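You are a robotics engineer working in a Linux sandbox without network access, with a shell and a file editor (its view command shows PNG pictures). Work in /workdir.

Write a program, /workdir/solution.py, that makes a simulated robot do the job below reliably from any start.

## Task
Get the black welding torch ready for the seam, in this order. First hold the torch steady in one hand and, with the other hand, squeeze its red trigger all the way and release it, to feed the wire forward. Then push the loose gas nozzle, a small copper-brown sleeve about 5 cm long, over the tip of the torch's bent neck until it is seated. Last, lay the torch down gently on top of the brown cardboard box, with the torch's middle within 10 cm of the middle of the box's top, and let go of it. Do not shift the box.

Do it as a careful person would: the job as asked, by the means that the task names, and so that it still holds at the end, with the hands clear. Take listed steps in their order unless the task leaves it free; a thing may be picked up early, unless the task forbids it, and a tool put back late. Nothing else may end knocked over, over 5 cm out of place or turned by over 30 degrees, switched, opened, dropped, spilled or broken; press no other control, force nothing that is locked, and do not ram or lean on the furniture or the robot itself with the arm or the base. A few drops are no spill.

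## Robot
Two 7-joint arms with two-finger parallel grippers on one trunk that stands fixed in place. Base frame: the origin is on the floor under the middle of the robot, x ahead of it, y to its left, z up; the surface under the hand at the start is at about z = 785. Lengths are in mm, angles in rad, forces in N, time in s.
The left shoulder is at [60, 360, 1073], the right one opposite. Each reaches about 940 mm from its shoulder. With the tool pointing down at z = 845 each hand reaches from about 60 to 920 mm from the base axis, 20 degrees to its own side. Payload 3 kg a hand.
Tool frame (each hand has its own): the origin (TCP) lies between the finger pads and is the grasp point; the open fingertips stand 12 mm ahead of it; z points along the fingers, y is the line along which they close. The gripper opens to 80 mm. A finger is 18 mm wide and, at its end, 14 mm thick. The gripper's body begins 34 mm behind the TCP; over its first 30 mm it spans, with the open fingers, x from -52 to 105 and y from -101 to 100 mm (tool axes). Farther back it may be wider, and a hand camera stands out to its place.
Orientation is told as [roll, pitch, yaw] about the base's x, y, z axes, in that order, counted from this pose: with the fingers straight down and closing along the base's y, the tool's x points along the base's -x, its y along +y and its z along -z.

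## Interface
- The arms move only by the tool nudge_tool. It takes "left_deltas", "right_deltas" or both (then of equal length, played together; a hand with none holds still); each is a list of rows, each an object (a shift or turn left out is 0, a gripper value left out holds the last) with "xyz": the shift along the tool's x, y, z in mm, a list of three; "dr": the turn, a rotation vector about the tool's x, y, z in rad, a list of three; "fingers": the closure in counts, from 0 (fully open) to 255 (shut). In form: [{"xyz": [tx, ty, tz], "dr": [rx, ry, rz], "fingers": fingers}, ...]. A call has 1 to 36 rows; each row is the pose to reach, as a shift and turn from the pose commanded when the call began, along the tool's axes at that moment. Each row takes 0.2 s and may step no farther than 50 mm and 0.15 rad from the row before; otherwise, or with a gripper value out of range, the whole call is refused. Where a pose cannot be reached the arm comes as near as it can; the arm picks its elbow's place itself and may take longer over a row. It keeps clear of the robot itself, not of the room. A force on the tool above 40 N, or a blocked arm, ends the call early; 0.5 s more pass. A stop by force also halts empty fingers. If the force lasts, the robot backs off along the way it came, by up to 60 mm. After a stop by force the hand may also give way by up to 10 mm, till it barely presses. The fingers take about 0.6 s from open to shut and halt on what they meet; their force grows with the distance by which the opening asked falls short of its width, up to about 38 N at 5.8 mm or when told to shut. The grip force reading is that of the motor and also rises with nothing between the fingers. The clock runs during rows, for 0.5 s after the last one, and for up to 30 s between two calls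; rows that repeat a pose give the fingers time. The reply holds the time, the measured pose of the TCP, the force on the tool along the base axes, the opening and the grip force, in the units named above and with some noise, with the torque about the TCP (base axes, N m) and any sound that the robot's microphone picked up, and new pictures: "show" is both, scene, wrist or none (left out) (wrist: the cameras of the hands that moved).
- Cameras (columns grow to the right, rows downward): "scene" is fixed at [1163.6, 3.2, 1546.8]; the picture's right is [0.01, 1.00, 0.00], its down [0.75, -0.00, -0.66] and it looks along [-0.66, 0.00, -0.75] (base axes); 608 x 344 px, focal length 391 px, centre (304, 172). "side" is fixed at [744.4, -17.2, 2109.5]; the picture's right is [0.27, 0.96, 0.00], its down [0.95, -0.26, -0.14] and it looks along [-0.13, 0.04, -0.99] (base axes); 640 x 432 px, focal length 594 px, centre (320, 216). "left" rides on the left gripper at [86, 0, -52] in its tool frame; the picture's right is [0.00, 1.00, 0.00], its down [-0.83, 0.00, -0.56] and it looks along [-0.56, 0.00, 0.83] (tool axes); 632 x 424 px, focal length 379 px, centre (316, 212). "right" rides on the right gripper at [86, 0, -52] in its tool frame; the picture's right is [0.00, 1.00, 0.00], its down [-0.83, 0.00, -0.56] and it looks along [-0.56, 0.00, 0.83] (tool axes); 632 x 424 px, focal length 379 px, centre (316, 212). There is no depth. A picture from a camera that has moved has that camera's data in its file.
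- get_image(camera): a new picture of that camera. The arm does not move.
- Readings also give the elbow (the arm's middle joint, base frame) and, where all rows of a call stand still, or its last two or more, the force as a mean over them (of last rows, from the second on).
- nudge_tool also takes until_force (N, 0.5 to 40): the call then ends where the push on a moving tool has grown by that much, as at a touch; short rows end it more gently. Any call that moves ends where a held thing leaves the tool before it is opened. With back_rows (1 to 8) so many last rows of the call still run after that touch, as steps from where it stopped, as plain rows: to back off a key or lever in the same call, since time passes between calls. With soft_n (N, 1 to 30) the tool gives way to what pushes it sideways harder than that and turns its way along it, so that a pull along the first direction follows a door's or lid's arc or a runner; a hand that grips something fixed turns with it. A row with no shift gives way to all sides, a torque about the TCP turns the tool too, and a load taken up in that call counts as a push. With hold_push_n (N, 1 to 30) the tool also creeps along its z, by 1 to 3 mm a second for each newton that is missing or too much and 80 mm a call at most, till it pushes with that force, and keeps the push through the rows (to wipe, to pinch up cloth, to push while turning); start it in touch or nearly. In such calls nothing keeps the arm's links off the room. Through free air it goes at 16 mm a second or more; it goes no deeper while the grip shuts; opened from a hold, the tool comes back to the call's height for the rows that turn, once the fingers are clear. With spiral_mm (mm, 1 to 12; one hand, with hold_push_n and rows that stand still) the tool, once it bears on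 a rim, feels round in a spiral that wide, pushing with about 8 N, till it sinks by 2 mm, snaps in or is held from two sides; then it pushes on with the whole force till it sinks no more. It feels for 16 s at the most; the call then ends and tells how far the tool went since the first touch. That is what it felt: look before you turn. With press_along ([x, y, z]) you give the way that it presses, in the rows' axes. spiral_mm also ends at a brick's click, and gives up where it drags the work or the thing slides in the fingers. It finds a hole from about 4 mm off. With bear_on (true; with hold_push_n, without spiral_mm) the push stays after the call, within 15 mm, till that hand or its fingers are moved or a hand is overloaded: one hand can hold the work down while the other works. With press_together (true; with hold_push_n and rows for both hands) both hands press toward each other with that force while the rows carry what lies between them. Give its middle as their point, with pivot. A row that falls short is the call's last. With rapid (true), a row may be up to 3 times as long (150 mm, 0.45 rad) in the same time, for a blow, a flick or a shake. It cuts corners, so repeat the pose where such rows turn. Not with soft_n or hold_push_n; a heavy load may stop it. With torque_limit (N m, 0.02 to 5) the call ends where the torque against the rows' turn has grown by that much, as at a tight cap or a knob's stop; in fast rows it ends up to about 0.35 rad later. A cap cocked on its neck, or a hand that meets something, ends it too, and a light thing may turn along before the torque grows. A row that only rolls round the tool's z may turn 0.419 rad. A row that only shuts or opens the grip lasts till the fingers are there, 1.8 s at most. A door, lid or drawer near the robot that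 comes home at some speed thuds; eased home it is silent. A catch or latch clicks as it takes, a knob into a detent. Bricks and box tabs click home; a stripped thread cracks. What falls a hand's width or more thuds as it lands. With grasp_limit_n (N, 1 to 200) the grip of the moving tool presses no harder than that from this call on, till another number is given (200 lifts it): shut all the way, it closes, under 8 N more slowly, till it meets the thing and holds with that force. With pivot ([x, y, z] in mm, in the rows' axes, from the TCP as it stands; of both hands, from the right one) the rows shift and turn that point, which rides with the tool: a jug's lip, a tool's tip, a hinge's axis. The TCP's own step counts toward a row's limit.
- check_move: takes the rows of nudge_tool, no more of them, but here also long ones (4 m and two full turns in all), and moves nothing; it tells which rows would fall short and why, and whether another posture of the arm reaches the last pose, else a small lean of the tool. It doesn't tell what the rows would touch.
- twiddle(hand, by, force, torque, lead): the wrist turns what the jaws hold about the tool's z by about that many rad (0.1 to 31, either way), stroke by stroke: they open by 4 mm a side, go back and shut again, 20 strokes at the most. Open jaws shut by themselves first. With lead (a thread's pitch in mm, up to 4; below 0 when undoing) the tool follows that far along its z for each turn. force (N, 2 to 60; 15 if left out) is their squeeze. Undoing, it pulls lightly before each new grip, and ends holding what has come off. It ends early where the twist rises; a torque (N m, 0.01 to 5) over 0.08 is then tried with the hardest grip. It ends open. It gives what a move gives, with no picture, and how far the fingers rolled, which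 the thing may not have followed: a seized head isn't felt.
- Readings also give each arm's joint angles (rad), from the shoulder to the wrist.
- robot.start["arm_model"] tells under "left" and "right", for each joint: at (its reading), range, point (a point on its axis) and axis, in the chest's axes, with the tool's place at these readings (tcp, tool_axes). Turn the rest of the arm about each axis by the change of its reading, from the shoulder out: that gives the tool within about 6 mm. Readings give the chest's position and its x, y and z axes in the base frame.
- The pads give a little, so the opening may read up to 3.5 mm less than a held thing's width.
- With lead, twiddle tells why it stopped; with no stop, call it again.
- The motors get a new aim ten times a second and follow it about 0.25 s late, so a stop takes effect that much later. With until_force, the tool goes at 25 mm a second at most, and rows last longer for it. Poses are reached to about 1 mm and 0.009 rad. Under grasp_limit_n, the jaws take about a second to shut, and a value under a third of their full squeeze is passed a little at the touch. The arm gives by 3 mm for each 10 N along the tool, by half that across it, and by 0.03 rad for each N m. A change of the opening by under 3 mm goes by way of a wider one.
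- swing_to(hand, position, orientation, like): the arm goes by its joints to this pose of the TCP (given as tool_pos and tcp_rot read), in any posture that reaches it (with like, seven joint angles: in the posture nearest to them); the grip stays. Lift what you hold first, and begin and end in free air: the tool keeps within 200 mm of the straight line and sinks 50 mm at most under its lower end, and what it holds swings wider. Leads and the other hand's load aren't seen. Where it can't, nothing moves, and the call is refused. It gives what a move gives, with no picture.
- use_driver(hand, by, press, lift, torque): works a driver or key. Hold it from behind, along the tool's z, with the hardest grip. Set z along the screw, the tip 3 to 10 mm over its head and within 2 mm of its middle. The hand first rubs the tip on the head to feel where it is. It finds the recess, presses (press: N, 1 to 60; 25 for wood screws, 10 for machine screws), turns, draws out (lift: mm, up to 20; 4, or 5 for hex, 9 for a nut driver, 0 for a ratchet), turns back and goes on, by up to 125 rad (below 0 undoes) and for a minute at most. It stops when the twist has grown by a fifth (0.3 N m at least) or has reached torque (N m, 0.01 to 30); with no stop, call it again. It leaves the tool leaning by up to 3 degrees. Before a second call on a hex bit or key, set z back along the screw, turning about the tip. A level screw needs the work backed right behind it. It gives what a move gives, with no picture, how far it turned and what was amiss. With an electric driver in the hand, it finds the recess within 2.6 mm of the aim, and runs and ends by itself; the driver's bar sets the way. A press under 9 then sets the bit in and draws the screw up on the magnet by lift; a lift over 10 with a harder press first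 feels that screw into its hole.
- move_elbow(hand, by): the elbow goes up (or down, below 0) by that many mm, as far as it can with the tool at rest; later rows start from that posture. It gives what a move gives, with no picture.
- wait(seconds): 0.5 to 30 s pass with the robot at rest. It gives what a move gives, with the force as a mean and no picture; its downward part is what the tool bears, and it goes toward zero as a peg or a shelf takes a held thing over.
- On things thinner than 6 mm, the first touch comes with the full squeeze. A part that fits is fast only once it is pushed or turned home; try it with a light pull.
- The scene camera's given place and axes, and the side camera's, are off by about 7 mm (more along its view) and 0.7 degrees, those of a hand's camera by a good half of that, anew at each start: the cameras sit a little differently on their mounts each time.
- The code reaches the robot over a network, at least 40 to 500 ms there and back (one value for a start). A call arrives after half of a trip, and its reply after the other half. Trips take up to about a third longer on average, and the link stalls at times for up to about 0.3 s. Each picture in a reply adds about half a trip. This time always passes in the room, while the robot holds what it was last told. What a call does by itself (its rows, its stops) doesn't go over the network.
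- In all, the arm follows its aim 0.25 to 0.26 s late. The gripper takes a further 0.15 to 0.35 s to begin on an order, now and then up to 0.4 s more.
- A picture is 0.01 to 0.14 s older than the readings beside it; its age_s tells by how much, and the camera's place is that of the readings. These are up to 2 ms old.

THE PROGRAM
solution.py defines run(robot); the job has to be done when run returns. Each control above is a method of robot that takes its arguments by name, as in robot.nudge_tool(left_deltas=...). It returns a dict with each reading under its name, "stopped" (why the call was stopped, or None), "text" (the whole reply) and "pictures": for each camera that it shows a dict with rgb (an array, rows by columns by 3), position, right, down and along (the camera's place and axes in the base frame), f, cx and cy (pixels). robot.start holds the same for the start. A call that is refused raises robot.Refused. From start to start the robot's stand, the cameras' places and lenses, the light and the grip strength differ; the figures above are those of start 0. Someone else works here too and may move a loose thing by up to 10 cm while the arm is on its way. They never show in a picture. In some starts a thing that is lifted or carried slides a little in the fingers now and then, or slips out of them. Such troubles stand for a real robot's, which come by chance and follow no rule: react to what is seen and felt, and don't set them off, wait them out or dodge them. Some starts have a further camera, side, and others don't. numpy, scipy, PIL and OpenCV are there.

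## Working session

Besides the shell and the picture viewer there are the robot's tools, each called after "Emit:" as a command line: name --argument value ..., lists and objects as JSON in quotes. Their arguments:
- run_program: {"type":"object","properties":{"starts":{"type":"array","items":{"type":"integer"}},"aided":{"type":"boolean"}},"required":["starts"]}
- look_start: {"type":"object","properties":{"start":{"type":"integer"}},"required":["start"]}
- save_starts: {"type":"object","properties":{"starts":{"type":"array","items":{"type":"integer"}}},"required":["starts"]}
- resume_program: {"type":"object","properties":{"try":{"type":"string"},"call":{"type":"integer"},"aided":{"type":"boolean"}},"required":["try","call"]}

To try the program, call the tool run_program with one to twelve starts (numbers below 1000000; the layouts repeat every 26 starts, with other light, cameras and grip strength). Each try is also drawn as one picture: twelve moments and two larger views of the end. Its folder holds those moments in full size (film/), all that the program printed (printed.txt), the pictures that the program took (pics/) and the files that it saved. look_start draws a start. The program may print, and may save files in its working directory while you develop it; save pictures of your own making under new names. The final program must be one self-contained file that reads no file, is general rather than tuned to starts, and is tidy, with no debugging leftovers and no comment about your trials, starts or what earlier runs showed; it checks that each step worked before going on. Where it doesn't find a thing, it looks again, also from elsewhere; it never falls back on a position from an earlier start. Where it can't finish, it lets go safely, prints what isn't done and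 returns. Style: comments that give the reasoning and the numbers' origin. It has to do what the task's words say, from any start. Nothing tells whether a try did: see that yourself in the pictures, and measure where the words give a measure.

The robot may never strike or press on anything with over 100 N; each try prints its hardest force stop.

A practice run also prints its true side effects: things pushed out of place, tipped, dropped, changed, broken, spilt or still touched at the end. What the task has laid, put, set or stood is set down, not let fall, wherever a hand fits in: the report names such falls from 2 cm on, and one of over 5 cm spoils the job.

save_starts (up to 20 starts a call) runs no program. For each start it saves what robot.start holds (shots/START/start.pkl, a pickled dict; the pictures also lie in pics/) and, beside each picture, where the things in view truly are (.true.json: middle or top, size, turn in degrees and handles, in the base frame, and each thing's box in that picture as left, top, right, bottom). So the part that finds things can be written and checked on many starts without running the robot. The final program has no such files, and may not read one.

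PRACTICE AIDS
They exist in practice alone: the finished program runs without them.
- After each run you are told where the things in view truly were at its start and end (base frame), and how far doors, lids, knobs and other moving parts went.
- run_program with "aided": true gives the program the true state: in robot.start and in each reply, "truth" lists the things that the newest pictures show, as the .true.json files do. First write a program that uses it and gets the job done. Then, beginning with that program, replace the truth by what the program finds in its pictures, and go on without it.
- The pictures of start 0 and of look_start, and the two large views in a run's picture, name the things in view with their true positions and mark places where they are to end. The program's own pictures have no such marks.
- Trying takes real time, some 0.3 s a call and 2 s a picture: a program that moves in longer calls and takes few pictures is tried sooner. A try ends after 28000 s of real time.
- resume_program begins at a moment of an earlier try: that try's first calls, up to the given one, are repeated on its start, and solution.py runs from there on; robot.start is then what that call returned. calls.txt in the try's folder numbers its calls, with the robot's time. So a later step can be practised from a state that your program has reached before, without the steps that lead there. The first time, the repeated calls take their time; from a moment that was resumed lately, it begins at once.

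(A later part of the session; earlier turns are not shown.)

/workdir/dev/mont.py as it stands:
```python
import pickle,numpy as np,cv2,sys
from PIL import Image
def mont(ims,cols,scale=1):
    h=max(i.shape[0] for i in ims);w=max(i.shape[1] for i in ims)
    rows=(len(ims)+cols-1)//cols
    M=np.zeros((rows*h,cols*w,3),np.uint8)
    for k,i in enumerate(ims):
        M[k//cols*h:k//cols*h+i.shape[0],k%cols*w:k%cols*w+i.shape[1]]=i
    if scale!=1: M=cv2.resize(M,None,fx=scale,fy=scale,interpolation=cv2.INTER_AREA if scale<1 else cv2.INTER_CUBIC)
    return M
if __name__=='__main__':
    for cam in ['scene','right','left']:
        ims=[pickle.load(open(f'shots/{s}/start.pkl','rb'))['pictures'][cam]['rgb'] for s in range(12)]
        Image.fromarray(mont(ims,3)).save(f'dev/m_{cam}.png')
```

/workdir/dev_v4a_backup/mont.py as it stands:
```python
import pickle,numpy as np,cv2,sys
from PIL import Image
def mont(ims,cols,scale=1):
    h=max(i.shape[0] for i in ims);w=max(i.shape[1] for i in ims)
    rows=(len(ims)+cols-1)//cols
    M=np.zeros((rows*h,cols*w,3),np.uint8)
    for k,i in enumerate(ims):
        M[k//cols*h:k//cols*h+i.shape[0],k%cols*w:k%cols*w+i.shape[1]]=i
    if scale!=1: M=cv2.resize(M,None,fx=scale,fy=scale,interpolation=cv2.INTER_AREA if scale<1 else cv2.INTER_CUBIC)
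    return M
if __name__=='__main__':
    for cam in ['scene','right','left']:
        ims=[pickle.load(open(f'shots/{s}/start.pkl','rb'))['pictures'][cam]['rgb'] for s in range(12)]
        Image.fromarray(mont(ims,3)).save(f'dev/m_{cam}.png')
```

Emit:
run_program --starts '[701,702,703,704,705,706,707,708,709,710,711,712]'

```text
start 701: the program ran to its end; ended at 459 s after 180 calls; force stops 0; side effects: none; picture: runs/047_start701/film.png
truly, at the start (base frame, mm): welding torch middle [581.0, -124.0, 804.0], turned -90.0 degrees; torch trigger middle [602.0, -134.0, 803.0], turned to -0.0 degrees (shut 0.0, open 8.0); wire carton middle [840.0, -60.0, 820.0], turned -90.0 degrees; gas nozzle middle [650.0, 170.0, 811.0], turned -90.0 degrees; fillet base plate middle [820.0, -250.0, 787.0], turned -90.0 degrees; angle bracket middle [837.0, -250.0, 804.0], turned -90.0 degrees; butt joint plate middle [814.0, 190.0, 787.0], turned -90.0 degrees
truly, at the end (base frame, mm): welding torch middle [784.0, -39.0, 865.0], turned -135.0 degrees; torch trigger middle [791.0, -60.0, 867.0], turned to -0.0 degrees (shut 0.0, open 8.0); wire carton middle [840.0, -60.0, 820.0], turned -90.0 degrees; torch cable middle [553.0, -640.0, 776.0]; fillet base plate middle [820.0, -250.0, 787.0], turned -90.0 degrees; gas nozzle middle [781.0, 129.0, 860.0], turned 45.0 degrees; angle bracket middle [837.0, -250.0, 804.0], turned -90.0 degrees; box section offcut middle [880.0, 392.0, 812.0], turned 0.0 degrees; butt joint plate middle [814.0, 190.0, 787.0], turned -90.0 degrees
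truly, parts that move: torch trigger turns from 0 (shut) to 8 (open) degrees: -0 at the start, -0 to 8 on the way, -0 at the end
The wire is fed, the nozzle is seated and the torch lies on the box.

start 702: the program ran to its end; ended at 448 s after 175 calls; force stops 0; side effects: none; picture: runs/047_start702/film.png
truly, at the start (base frame, mm): welding torch middle [532.0, -74.0, 804.0], turned -90.0 degrees; torch trigger middle [552.0, -84.0, 803.0], turned to -0.0 degrees (shut 0.0, open 8.0); wire carton middle [790.0, -10.0, 820.0], turned -90.0 degrees; gas nozzle middle [600.0, 220.0, 811.0], turned -90.0 degrees; angle bracket middle [787.0, -200.0, 804.0], turned -90.0 degrees; fillet base plate middle [770.0, -200.0, 787.0], turned -90.0 degrees; butt joint plate middle [764.0, 240.0, 787.0], turned -90.0 degrees; butt joint plate middle [816.0, 240.0, 787.0], turned -90.0 degrees; box section offcut middle [830.0, 442.0, 812.0], turned 0.0 degrees; near frame rail middle [945.0, -158.0, 869.0], turned -90.0 degrees
truly, at the end (base frame, mm): welding torch middle [733.0, 11.0, 865.0], turned -135.0 degrees; torch trigger middle [740.0, -10.0, 867.0], turned to -0.0 degrees (shut 0.0, open 8.0); wire carton middle [790.0, -10.0, 820.0], turned -90.0 degrees; torch cable middle [502.0, -590.0, 776.0]; gas nozzle middle [731.0, 178.0, 859.0], turned 52.0 degrees; box section offcut middle [830.0, 442.0, 812.0], turned 0.0 degrees; butt joint plate middle [764.0, 240.0, 787.0], turned -90.0 degrees; angle bracket middle [787.0, -200.0, 804.0], turned -90.0 degrees; fillet base plate middle [770.0, -200.0, 787.0], turned -90.0 degrees; butt joint plate middle [816.0, 240.0, 787.0], turned -90.0 degrees
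truly, parts that move: torch trigger turns from 0 (shut) to 8 (open) degrees: -0 at the start, -0 to 8 on the way, -0 at the end
The wire is fed, the nozzle is seated and the torch lies on the box.

start 703: the program ran to its end; ended at 405 s after 181 calls; force stops 0; side effects: none; picture: runs/047_start703/film.png
truly, at the start (base frame, mm): welding torch middle [581.0, -124.0, 804.0], turned -90.0 degrees; torch trigger middle [602.0, -134.0, 803.0], turned to -0.0 degrees (shut 0.0, open 8.0); wire carton middle [840.0, -60.0, 820.0], turned -90.0 degrees; gas nozzle middle [650.0, 170.0, 811.0], turned -90.0 degrees; butt joint plate middle [814.0, 190.0, 787.0], turned -90.0 degrees; butt joint plate middle [866.0, 190.0, 787.0], turned -90.0 degrees; box section offcut middle [880.0, 392.0, 812.0], turned 0.0 degrees; angle bracket middle [837.0, -250.0, 804.0], turned -90.0 degrees; fillet base plate middle [820.0, -250.0, 787.0], turned -90.0 degrees; square tube middle [1014.0, 361.0, 865.0], turned 0.0 degrees; square tube middle [1017.0, 383.0, 865.0], turned 0.0 degrees; square tube middle [1020.0, 404.0, 865.0], turned 0.0 degrees
truly, at the end (base frame, mm): welding torch middle [783.0, -40.0, 865.0], turned -134.0 degrees; torch trigger middle [790.0, -61.0, 867.0], turned to -0.0 degrees (shut 0.0, open 8.0); wire carton middle [840.0, -60.0, 820.0], turned -90.0 degrees; torch cable middle [553.0, -640.0, 776.0]; gas nozzle middle [779.0, 128.0, 860.0], turned 45.0 degrees; fillet base plate middle [820.0, -250.0, 787.0], turned -90.0 degrees; angle bracket middle [837.0, -250.0, 804.0], turned -90.0 degrees; box section offcut middle [880.0, 392.0, 812.0], turned 0.0 degrees; butt joint plate middle [814.0, 190.0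, 787.0], turned -90.0 degrees
truly, parts that move: torch trigger turns from 0 (shut) to 8 (open) degrees: -0 at the start, -0 to 8 on the way, -0 at the end
The wire is fed, the nozzle is seated and the torch lies on the box.

start 704: the program ran to its end; ended at 416 s after 181 calls; force stops 0; side effects: none; picture: runs/047_start704/film.png
truly, at the start (base frame, mm): welding torch middle [531.0, -174.0, 804.0], turned -90.0 degrees; torch trigger middle [551.0, -184.0, 803.0], turned to -0.0 degrees (shut 0.0, open 8.0); wire carton middle [790.0, -110.0, 820.0], turned -90.0 degrees; gas nozzle middle [600.0, 120.0, 811.0], turned -90.0 degrees; angle bracket middle [787.0, -300.0, 804.0], turned -90.0 degrees; fillet base plate middle [770.0, -300.0, 787.0], turned -90.0 degrees; butt joint plate middle [764.0, 140.0, 787.0], turned -90.0 degrees; butt joint plate middle [816.0, 140.0, 787.0], turned -90.0 degrees; near frame rail middle [945.0, -258.0, 869.0], turned -90.0 degrees; box section offcut middle [830.0, 342.0, 812.0], turned 0.0 degrees; near clamp arm middle [969.0, -531.0, 900.0], turned to 1.3 degrees (shut 0.0, open 85.0)
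truly, at the end (base frame, mm): welding torch middle [738.0, -87.0, 865.0], turned -135.0 degrees; torch trigger middle [745.0, -108.0, 867.0], turned to -0.0 degrees (shut 0.0, open 8.0); wire carton middle [790.0, -110.0, 820.0], turned -90.0 degrees; angle bracket middle [787.0, -300.0, 804.0], turned -90.0 degrees; fillet base plate middle [770.0, -300.0, 787.0], turned -90.0 degrees; box section offcut middle [830.0, 342.0, 812.0], turned 0.0 degrees; torch cable middle [503.0, -690.0, 777.0]; gas nozzle middle [737.0, 81.0, 859.0], turned 44.0 degrees; butt joint plate middle [764.0, 140.0, 787.0], turned -90.0 degrees
truly, parts that move: torch trigger turns from 0 (shut) to 8 (open) degrees: -0 at the start, -0 to 8 on the way, -0 at the end; near clamp arm turns from 0 (shut) to 85 (open) degrees: 1.3 at the start, 1.3 to 1.3 on the way, 1.3 at the end
The wire is fed, the nozzle is seated and the torch lies on the box.

start 705: the program ran to its end; ended at 489 s after 208 calls; force stops 0; side effects: none; picture: runs/047_start705/film.png
truly, at the start (base frame, mm): welding torch middle [531.0, -124.0, 804.0], turned -90.0 degrees; torch trigger middle [552.0, -134.0, 803.0], turned to -0.0 degrees (shut 0.0, open 8.0); wire carton middle [790.0, -60.0, 820.0], turned -90.0 degrees; gas nozzle middle [600.0, 170.0, 811.0], turned -90.0 degrees; fillet base plate middle [770.0, -250.0, 787.0], turned -90.0 degrees; angle bracket middle [787.0, -250.0, 804.0], turned -90.0 degrees; butt joint plate middle [764.0, 190.0, 787.0], turned -90.0 degrees; butt joint plate middle [816.0, 190.0, 787.0], turned -90.0 degrees; box section offcut middle [830.0, 392.0, 812.0], turned 0.0 degrees
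truly, at the end (base frame, mm): welding torch middle [736.0, -37.0, 865.0], turned -134.0 degrees; torch trigger middle [743.0, -58.0, 867.0], turned to -0.0 degrees (shut 0.0, open 8.0); wire carton middle [790.0, -60.0, 820.0], turned -90.0 degrees; torch cable middle [504.0, -639.0, 777.0]; box section offcut middle [830.0, 392.0, 812.0], turned 0.0 degrees; angle bracket middle [787.0, -250.0, 804.0], turned -90.0 degrees; fillet base plate middle [770.0, -250.0, 787.0], turned -90.0 degrees; gas nozzle middle [731.0, 131.0, 860.0], turned 47.0 degrees; butt joint plate middle [764.0, 190.0, 787.0], turned -90.0 degrees; butt joint plate middle [816.0, 190.0, 787.0], turned -90.0 degrees
truly, parts that move: torch trigger turns from 0 (shut) to 8 (open) degrees: -0 at the start, -0 to 8 on the way, -0 at the end; near clamp arm turns from 0 (shut) to 85 (open) degrees: 1.3 at the start, 1.3 to 1.3 on the way, 1.3 at the end
Trying again: stopped in row 23 (left hand): the held thing left the tool; the commanded pose is now the measured one
The wire is fed, the nozzle is seated and the torch lies on the box.

start 706: the program ran to its end; ended at 449 s after 182 calls; force stops 0; side effects: none; picture: runs/047_start706/film.png
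truly, at the start (base frame, mm): welding torch middle [532.0, -74.0, 804.0], turned -90.0 degrees; torch trigger middle [552.0, -84.0, 803.0], turned to -0.0 degrees (shut 0.0, open 8.0); wire carton middle [790.0, -10.0, 820.0], turned -90.0 degrees; gas nozzle middle [600.0, 220.0, 811.0], turned -90.0 degrees; angle bracket middle [787.0, -200.0, 804.0], turned -90.0 degrees; fillet base plate middle [770.0, -200.0, 787.0], turned -90.0 degrees; butt joint plate middle [764.0, 240.0, 787.0], turned -90.0 degrees; butt joint plate middle [816.0, 240.0, 787.0], turned -90.0 degrees
truly, at the end (base frame, mm): welding torch middle [731.0, 13.0, 865.0], turned -133.0 degrees; torch trigger middle [739.0, -8.0, 867.0], turned to -0.0 degrees (shut 0.0, open 8.0); wire carton middle [790.0, -10.0, 820.0], turned -90.0 degrees; torch cable middle [504.0, -590.0, 777.0]; gas nozzle middle [725.0, 181.0, 859.0], turned 48.0 degrees; box section offcut middle [830.0, 442.0, 812.0], turned 0.0 degrees; butt joint plate middle [764.0, 240.0, 787.0], turned -90.0 degrees; angle bracket middle [787.0, -200.0, 804.0], turned -90.0 degrees; fillet base plate middle [770.0, -200.0, 787.0], turned -90.0 degrees; butt joint plate middle [816.0, 240.0, 787.0], turned -90.0 degrees
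truly, parts that move: torch trigger turns from 0 (shut) to 8 (open) degrees: -0 at the start, -0 to 8 on the way, -0 at the end
The wire is fed, the nozzle is seated and the torch lies on the box.

start 707: the program ran to its end; ended at 433 s after 180 calls; force stops 0; side effects: none; picture: runs/047_start707/film.png
truly, at the start (base frame, mm): welding torch middle [581.0, -124.0, 804.0], turned -90.0 degrees; torch trigger middle [602.0, -134.0, 803.0], turned to -0.0 degrees (shut 0.0, open 8.0); wire carton middle [840.0, -60.0, 820.0], turned -90.0 degrees; gas nozzle middle [650.0, 170.0, 811.0], turned -90.0 degrees; butt joint plate middle [814.0, 190.0, 787.0], turned -90.0 degrees; fillet base plate middle [820.0, -250.0, 787.0], turned -90.0 degrees; angle bracket middle [837.0, -250.0, 804.0], turned -90.0 degrees; butt joint plate middle [866.0, 190.0, 787.0], turned -90.0 degrees
truly, at the end (base frame, mm): welding torch middle [787.0, -37.0, 865.0], turned -135.0 degrees; torch trigger middle [793.0, -58.0, 867.0], turned to -0.0 degrees (shut 0.0, open 8.0); wire carton middle [840.0, -60.0, 820.0], turned -90.0 degrees; torch cable middle [552.0, -639.0, 776.0]; fillet base plate middle [820.0, -250.0, 787.0], turned -90.0 degrees; angle bracket middle [837.0, -250.0, 804.0], turned -90.0 degrees; gas nozzle middle [786.0, 130.0, 859.0], turned 45.0 degrees; box section offcut middle [880.0, 392.0, 812.0], turned 0.0 degrees; butt joint plate middle [814.0, 190.0, 787.0], turned -90.0 degrees
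truly, parts that move: torch trigger turns from 0 (shut) to 8 (open) degrees: -0 at the start, -0 to 8 on the way, -0 at the end; near clamp arm turns from 0 (shut) to 85 (open) degrees: 1.3 at the start, 1.3 to 1.3 on the way, 1.3 at the end; near clamp handle turns from 0 (shut) to 60 (open) degrees: -0 at the start, -0 to -0 on the way, -0 at the end
The wire is fed, the nozzle is seated and the torch lies on the box.

start 708: the program ran to its end; ended at 470 s after 176 calls; force stops 0; side effects: none; picture: runs/047_start708/film.png
truly, at the start (base frame, mm): welding torch middle [532.0, -174.0, 804.0], turned -90.0 degrees; torch trigger middle [552.0, -184.0, 803.0], turned to -0.0 degrees (shut 0.0, open 8.0); wire carton middle [790.0, -110.0, 820.0], turned -90.0 degrees; gas nozzle middle [600.0, 120.0, 811.0], turned -90.0 degrees; butt joint plate middle [764.0, 140.0, 787.0], turned -90.0 degrees; box section offcut middle [830.0, 342.0, 812.0], turned 0.0 degrees; butt joint plate middle [816.0, 140.0, 787.0], turned -90.0 degrees; angle bracket middle [787.0, -300.0, 804.0], turned -90.0 degrees; fillet base plate middle [770.0, -300.0, 787.0], turned -90.0 degrees; square tube middle [964.0, 312.0, 865.0], turned 0.0 degrees; square tube middle [967.0, 333.0, 865.0], turned 0.0 degrees; square tube middle [970.0, 354.0, 865.0], turned 0.0 degrees
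truly, at the end (base frame, mm): welding torch middle [736.0, -88.0, 865.0], turned -133.0 degrees; torch trigger middle [743.0, -109.0, 867.0], turned to -0.0 degrees (shut 0.0, open 8.0); wire carton middle [790.0, -110.0, 820.0], turned -90.0 degrees; angle bracket middle [787.0, -300.0, 804.0], turned -90.0 degrees; fillet base plate middle [770.0, -300.0, 787.0], turned -90.0 degrees; box section offcut middle [830.0, 342.0, 812.0], turned 0.0 degrees; torch cable middle [505.0, -689.0, 777.0]; gas nozzle middle [729.0, 79.0, 860.0], turned 46.0 degrees; butt joint plate middle [764.0, 140.0, 787.0], turned -90.0 degrees
truly, parts that move: torch trigger turns from 0 (shut) to 8 (open) degrees: -0 at the start, -0 to 8 on the way, -0 at the end; near clamp arm turns from 0 (shut) to 85 (open) degrees: 1.3 at the start, 1.3 to 1.3 on the way, 1.3 at the end; near clamp handle turns from 0 (shut) to 60 (open) degrees: -0 at the start, -0 to -0 on the way, -0 at the end
The wire is fed, the nozzle is seated and the torch lies on the box.

start 709: the program ran to its end; ended at 448 s after 177 calls; force stops 0; side effects: none; picture: runs/047_start709/film.png
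truly, at the start (base frame, mm): welding torch middle [531.0, -124.0, 804.0], turned -90.0 degrees; torch trigger middle [552.0, -134.0, 803.0], turned to -0.0 degrees (shut 0.0, open 8.0); wire carton middle [790.0, -60.0, 820.0], turned -90.0 degrees; gas nozzle middle [600.0, 170.0, 811.0], turned -90.0 degrees; butt joint plate middle [764.0, 190.0, 787.0], turned -90.0 degrees; angle bracket middle [787.0, -250.0, 804.0], turned -90.0 degrees; fillet base plate middle [770.0, -250.0, 787.0], turned -90.0 degrees; butt joint plate middle [816.0, 190.0, 787.0], turned -90.0 degrees; box section offcut middle [830.0, 392.0, 812.0], turned 0.0 degrees; square tube middle [964.0, 361.0, 865.0], turned 0.0 degrees; square tube middle [967.0, 383.0, 865.0], turned 0.0 degrees; near frame rail middle [945.0, -208.0, 869.0], turned -90.0 degrees; square tube middle [970.0, 404.0, 865.0], turned 0.0 degrees
truly, at the end (base frame, mm): welding torch middle [736.0, -35.0, 865.0], turned -136.0 degrees; torch trigger middle [743.0, -56.0, 867.0], turned to -0.0 degrees (shut 0.0, open 8.0); wire carton middle [790.0, -60.0, 820.0], turned -90.0 degrees; torch cable middle [501.0, -639.0, 776.0]; box section offcut middle [830.0, 392.0, 812.0], turned 0.0 degrees; angle bracket middle [787.0, -250.0, 804.0], turned -90.0 degrees; fillet base plate middle [770.0, -250.0, 787.0], turned -90.0 degrees; gas nozzle middle [737.0, 133.0, 859.0], turned 44.0 degrees; butt joint plate middle [764.0, 190.0, 787.0], turned -90.0 degrees; butt joint plate middle [816.0, 190.0, 787.0], turned -90.0 degrees
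truly, parts that move: torch trigger turns from 0 (shut) to 8 (open) degrees: -0 at the start, -0 to 8 on the way, -0 at the end; near clamp handle turns from 0 (shut) to 60 (open) degrees: -0 at the start, -0 to -0 on the way, -0 at the end
The wire is fed, the nozzle is seated and the torch lies on the box.

start 710: the program ran to its end; ended at 431 s after 179 calls; force stops 0; side effects: none; picture: runs/047_start710/film.png
truly, at the start (base frame, mm): welding torch middle [532.0, -74.0, 804.0], turned -90.0 degrees; torch trigger middle [552.0, -84.0, 803.0], turned to -0.0 degrees (shut 0.0, open 8.0); wire carton middle [790.0, -10.0, 820.0], turned -90.0 degrees; gas nozzle middle [600.0, 220.0, 811.0], turned -90.0 degrees; angle bracket middle [787.0, -200.0, 804.0], turned -90.0 degrees; fillet base plate middle [770.0, -200.0, 787.0], turned -90.0 degrees; butt joint plate middle [764.0, 240.0, 787.0], turned -90.0 degrees; near frame rail middle [945.0, -158.0, 869.0], turned -90.0 degrees; butt joint plate middle [816.0, 240.0, 787.0], turned -90.0 degrees
truly, at the end (base frame, mm): welding torch middle [738.0, 15.0, 865.0], turned -136.0 degrees; torch trigger middle [744.0, -6.0, 867.0], turned to -0.0 degrees (shut 0.0, open 8.0); wire carton middle [790.0, -10.0, 820.0], turned -90.0 degrees; torch cable middle [503.0, -589.0, 776.0]; gas nozzle middle [737.0, 182.0, 859.0], turned 54.0 degrees; box section offcut middle [830.0, 442.0, 812.0], turned 0.0 degrees; butt joint plate middle [764.0, 240.0, 787.0], turned -90.0 degrees; angle bracket middle [787.0, -200.0, 804.0], turned -90.0 degrees; fillet base plate middle [770.0, -200.0, 787.0], turned -90.0 degrees; butt joint plate middle [816.0, 240.0, 787.0],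 turned -90.0 degrees
truly, parts that move: torch trigger turns from 0 (shut) to 8 (open) degrees: -0 at the start, -0 to 8 on the way, -0 at the end; near clamp arm turns from 0 (shut) to 85 (open) degrees: 1.3 at the start, 1.3 to 1.3 on the way, 1.3 at the end; near clamp handle turns from 0 (shut) to 60 (open) degrees: -0 at the start, -0 to -0 on the way, -0 at the end
The wire is fed, the nozzle is seated and the torch lies on the box.

start 711: the program ran to its end; ended at 501 s after 215 calls; force stops 0; side effects: none; picture: runs/047_start711/film.png
truly, at the start (base frame, mm): welding torch middle [582.0, -124.0, 804.0], turned -90.0 degrees; torch trigger middle [602.0, -134.0, 803.0], turned to -0.0 degrees (shut 0.0, open 8.0); wire carton middle [840.0, -60.0, 820.0], turned -90.0 degrees; gas nozzle middle [650.0, 170.0, 811.0], turned -90.0 degrees; angle bracket middle [837.0, -250.0, 804.0], turned -90.0 degrees; fillet base plate middle [820.0, -250.0, 787.0], turned -90.0 degrees; butt joint plate middle [814.0, 190.0, 787.0], turned -90.0 degrees; butt joint plate middle [866.0, 190.0, 787.0], turned -90.0 degrees; near frame rail middle [996.0, -208.0, 869.0], turned -90.0 degrees; box section offcut middle [880.0, 392.0, 812.0], turned 0.0 degrees
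truly, at the end (base frame, mm): welding torch middle [785.0, -35.0, 865.0], turned -135.0 degrees; torch trigger middle [791.0, -56.0, 867.0], turned to -0.0 degrees (shut 0.0, open 8.0); wire carton middle [840.0, -60.0, 820.0], turned -90.0 degrees; torch cable middle [553.0, -639.0, 776.0]; gas nozzle middle [782.0, 132.0, 859.0], turned 45.0 degrees; fillet base plate middle [820.0, -250.0, 787.0], turned -90.0 degrees; angle bracket middle [837.0, -250.0, 804.0], turned -90.0 degrees; box section offcut middle [880.0, 392.0, 812.0], turned 0.0 degrees; butt joint plate middle [814.0, 190.0, 787.0], turned -90.0 degrees
truly, parts that move: torch trigger turns from 0 (shut) to 8 (open) degrees: -0 at the start, -0 to 8 on the way, -0 at the end; near clamp arm turns from 0 (shut) to 85 (open) degrees: 1.3 at the start, 1.3 to 1.3 on the way, 1.3 at the end; near clamp handle turns from 0 (shut) to 60 (open) degrees: -0 at the start, -0 to -0 on the way, -0 at the end
Trying again: stopped in row 23 (left hand): the held thing left the tool; the commanded pose is now the measured one
The wire is fed, the nozzle is seated and the torch lies on the box.

start 712: the program ran to its end; ended at 455 s after 184 calls; force stops 0; side effects: none; picture: runs/047_start712/film.png
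truly, at the start (base frame, mm): welding torch middle [532.0, -174.0, 804.0], turned -90.0 degrees; torch trigger middle [552.0, -184.0, 803.0], turned to -0.0 degrees (shut 0.0, open 8.0); wire carton middle [790.0, -110.0, 820.0], turned -90.0 degrees; gas nozzle middle [600.0, 120.0, 811.0], turned -90.0 degrees; butt joint plate middle [764.0, 140.0, 787.0], turned -90.0 degrees; butt joint plate middle [816.0, 140.0, 787.0], turned -90.0 degrees; box section offcut middle [830.0, 342.0, 812.0], turned 0.0 degrees; fillet base plate middle [770.0, -300.0, 787.0], turned -90.0 degrees; angle bracket middle [787.0, -300.0, 804.0], turned -90.0 degrees
truly, at the end (base frame, mm): welding torch middle [733.0, -88.0, 865.0], turned -134.0 degrees; torch trigger middle [740.0, -109.0, 867.0], turned to -0.0 degrees (shut 0.0, open 8.0); wire carton middle [790.0, -110.0, 820.0], turned -90.0 degrees; angle bracket middle [787.0, -300.0, 804.0], turned -90.0 degrees; fillet base plate middle [770.0, -300.0, 787.0], turned -90.0 degrees; box section offcut middle [830.0, 342.0, 812.0], turned 0.0 degrees; torch cable middle [504.0, -690.0, 777.0]; gas nozzle middle [727.0, 79.0, 860.0], turned 46.0 degrees; butt joint plate middle [764.0, 140.0, 787.0], turned -90.0 degrees
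truly, parts that move: torch trigger turns from 0 (shut) to 8 (open) degrees: -0 at the start, -0 to 8 on the way, -0 at the end; near clamp arm turns from 0 (shut) to 85 (open) degrees: 1.3 at the start, 1.3 to 1.3 on the way, 1.3 at the end; near clamp handle turns from 0 (shut) to 60 (open) degrees: -0 at the start, -0 to -0 on the way, -0 at the end
The wire is fed, the nozzle is seated and the torch lies on the box.
```

```bash
cd /workdir && python3 dev/t21.py 047; cat dev/t21.py
```

```text
import sys,glob,numpy as np,cv2
sys.path.insert(0,'/workdir/dev')
from mont import mont
from PIL import Image
ims=[]
for d in sorted(glob.glob('/workdir/runs/'+sys.argv[1]+'*')):
    fs=sorted(glob.glob(d+'/pics/*_left.png'))
    f=fs[-3]
    im=np.array(Image.open(f).convert('RGB'))[40:340,140:560].copy()
    cv2.putText(im,d[-3:]+' '+f[-12:-9],(5,16),0,.55,(255,255,0),1,cv2.LINE_AA); ims.append(im)
Image.fromarray(mont(ims,3,1)).save('/workdir/dev/v.png')
```

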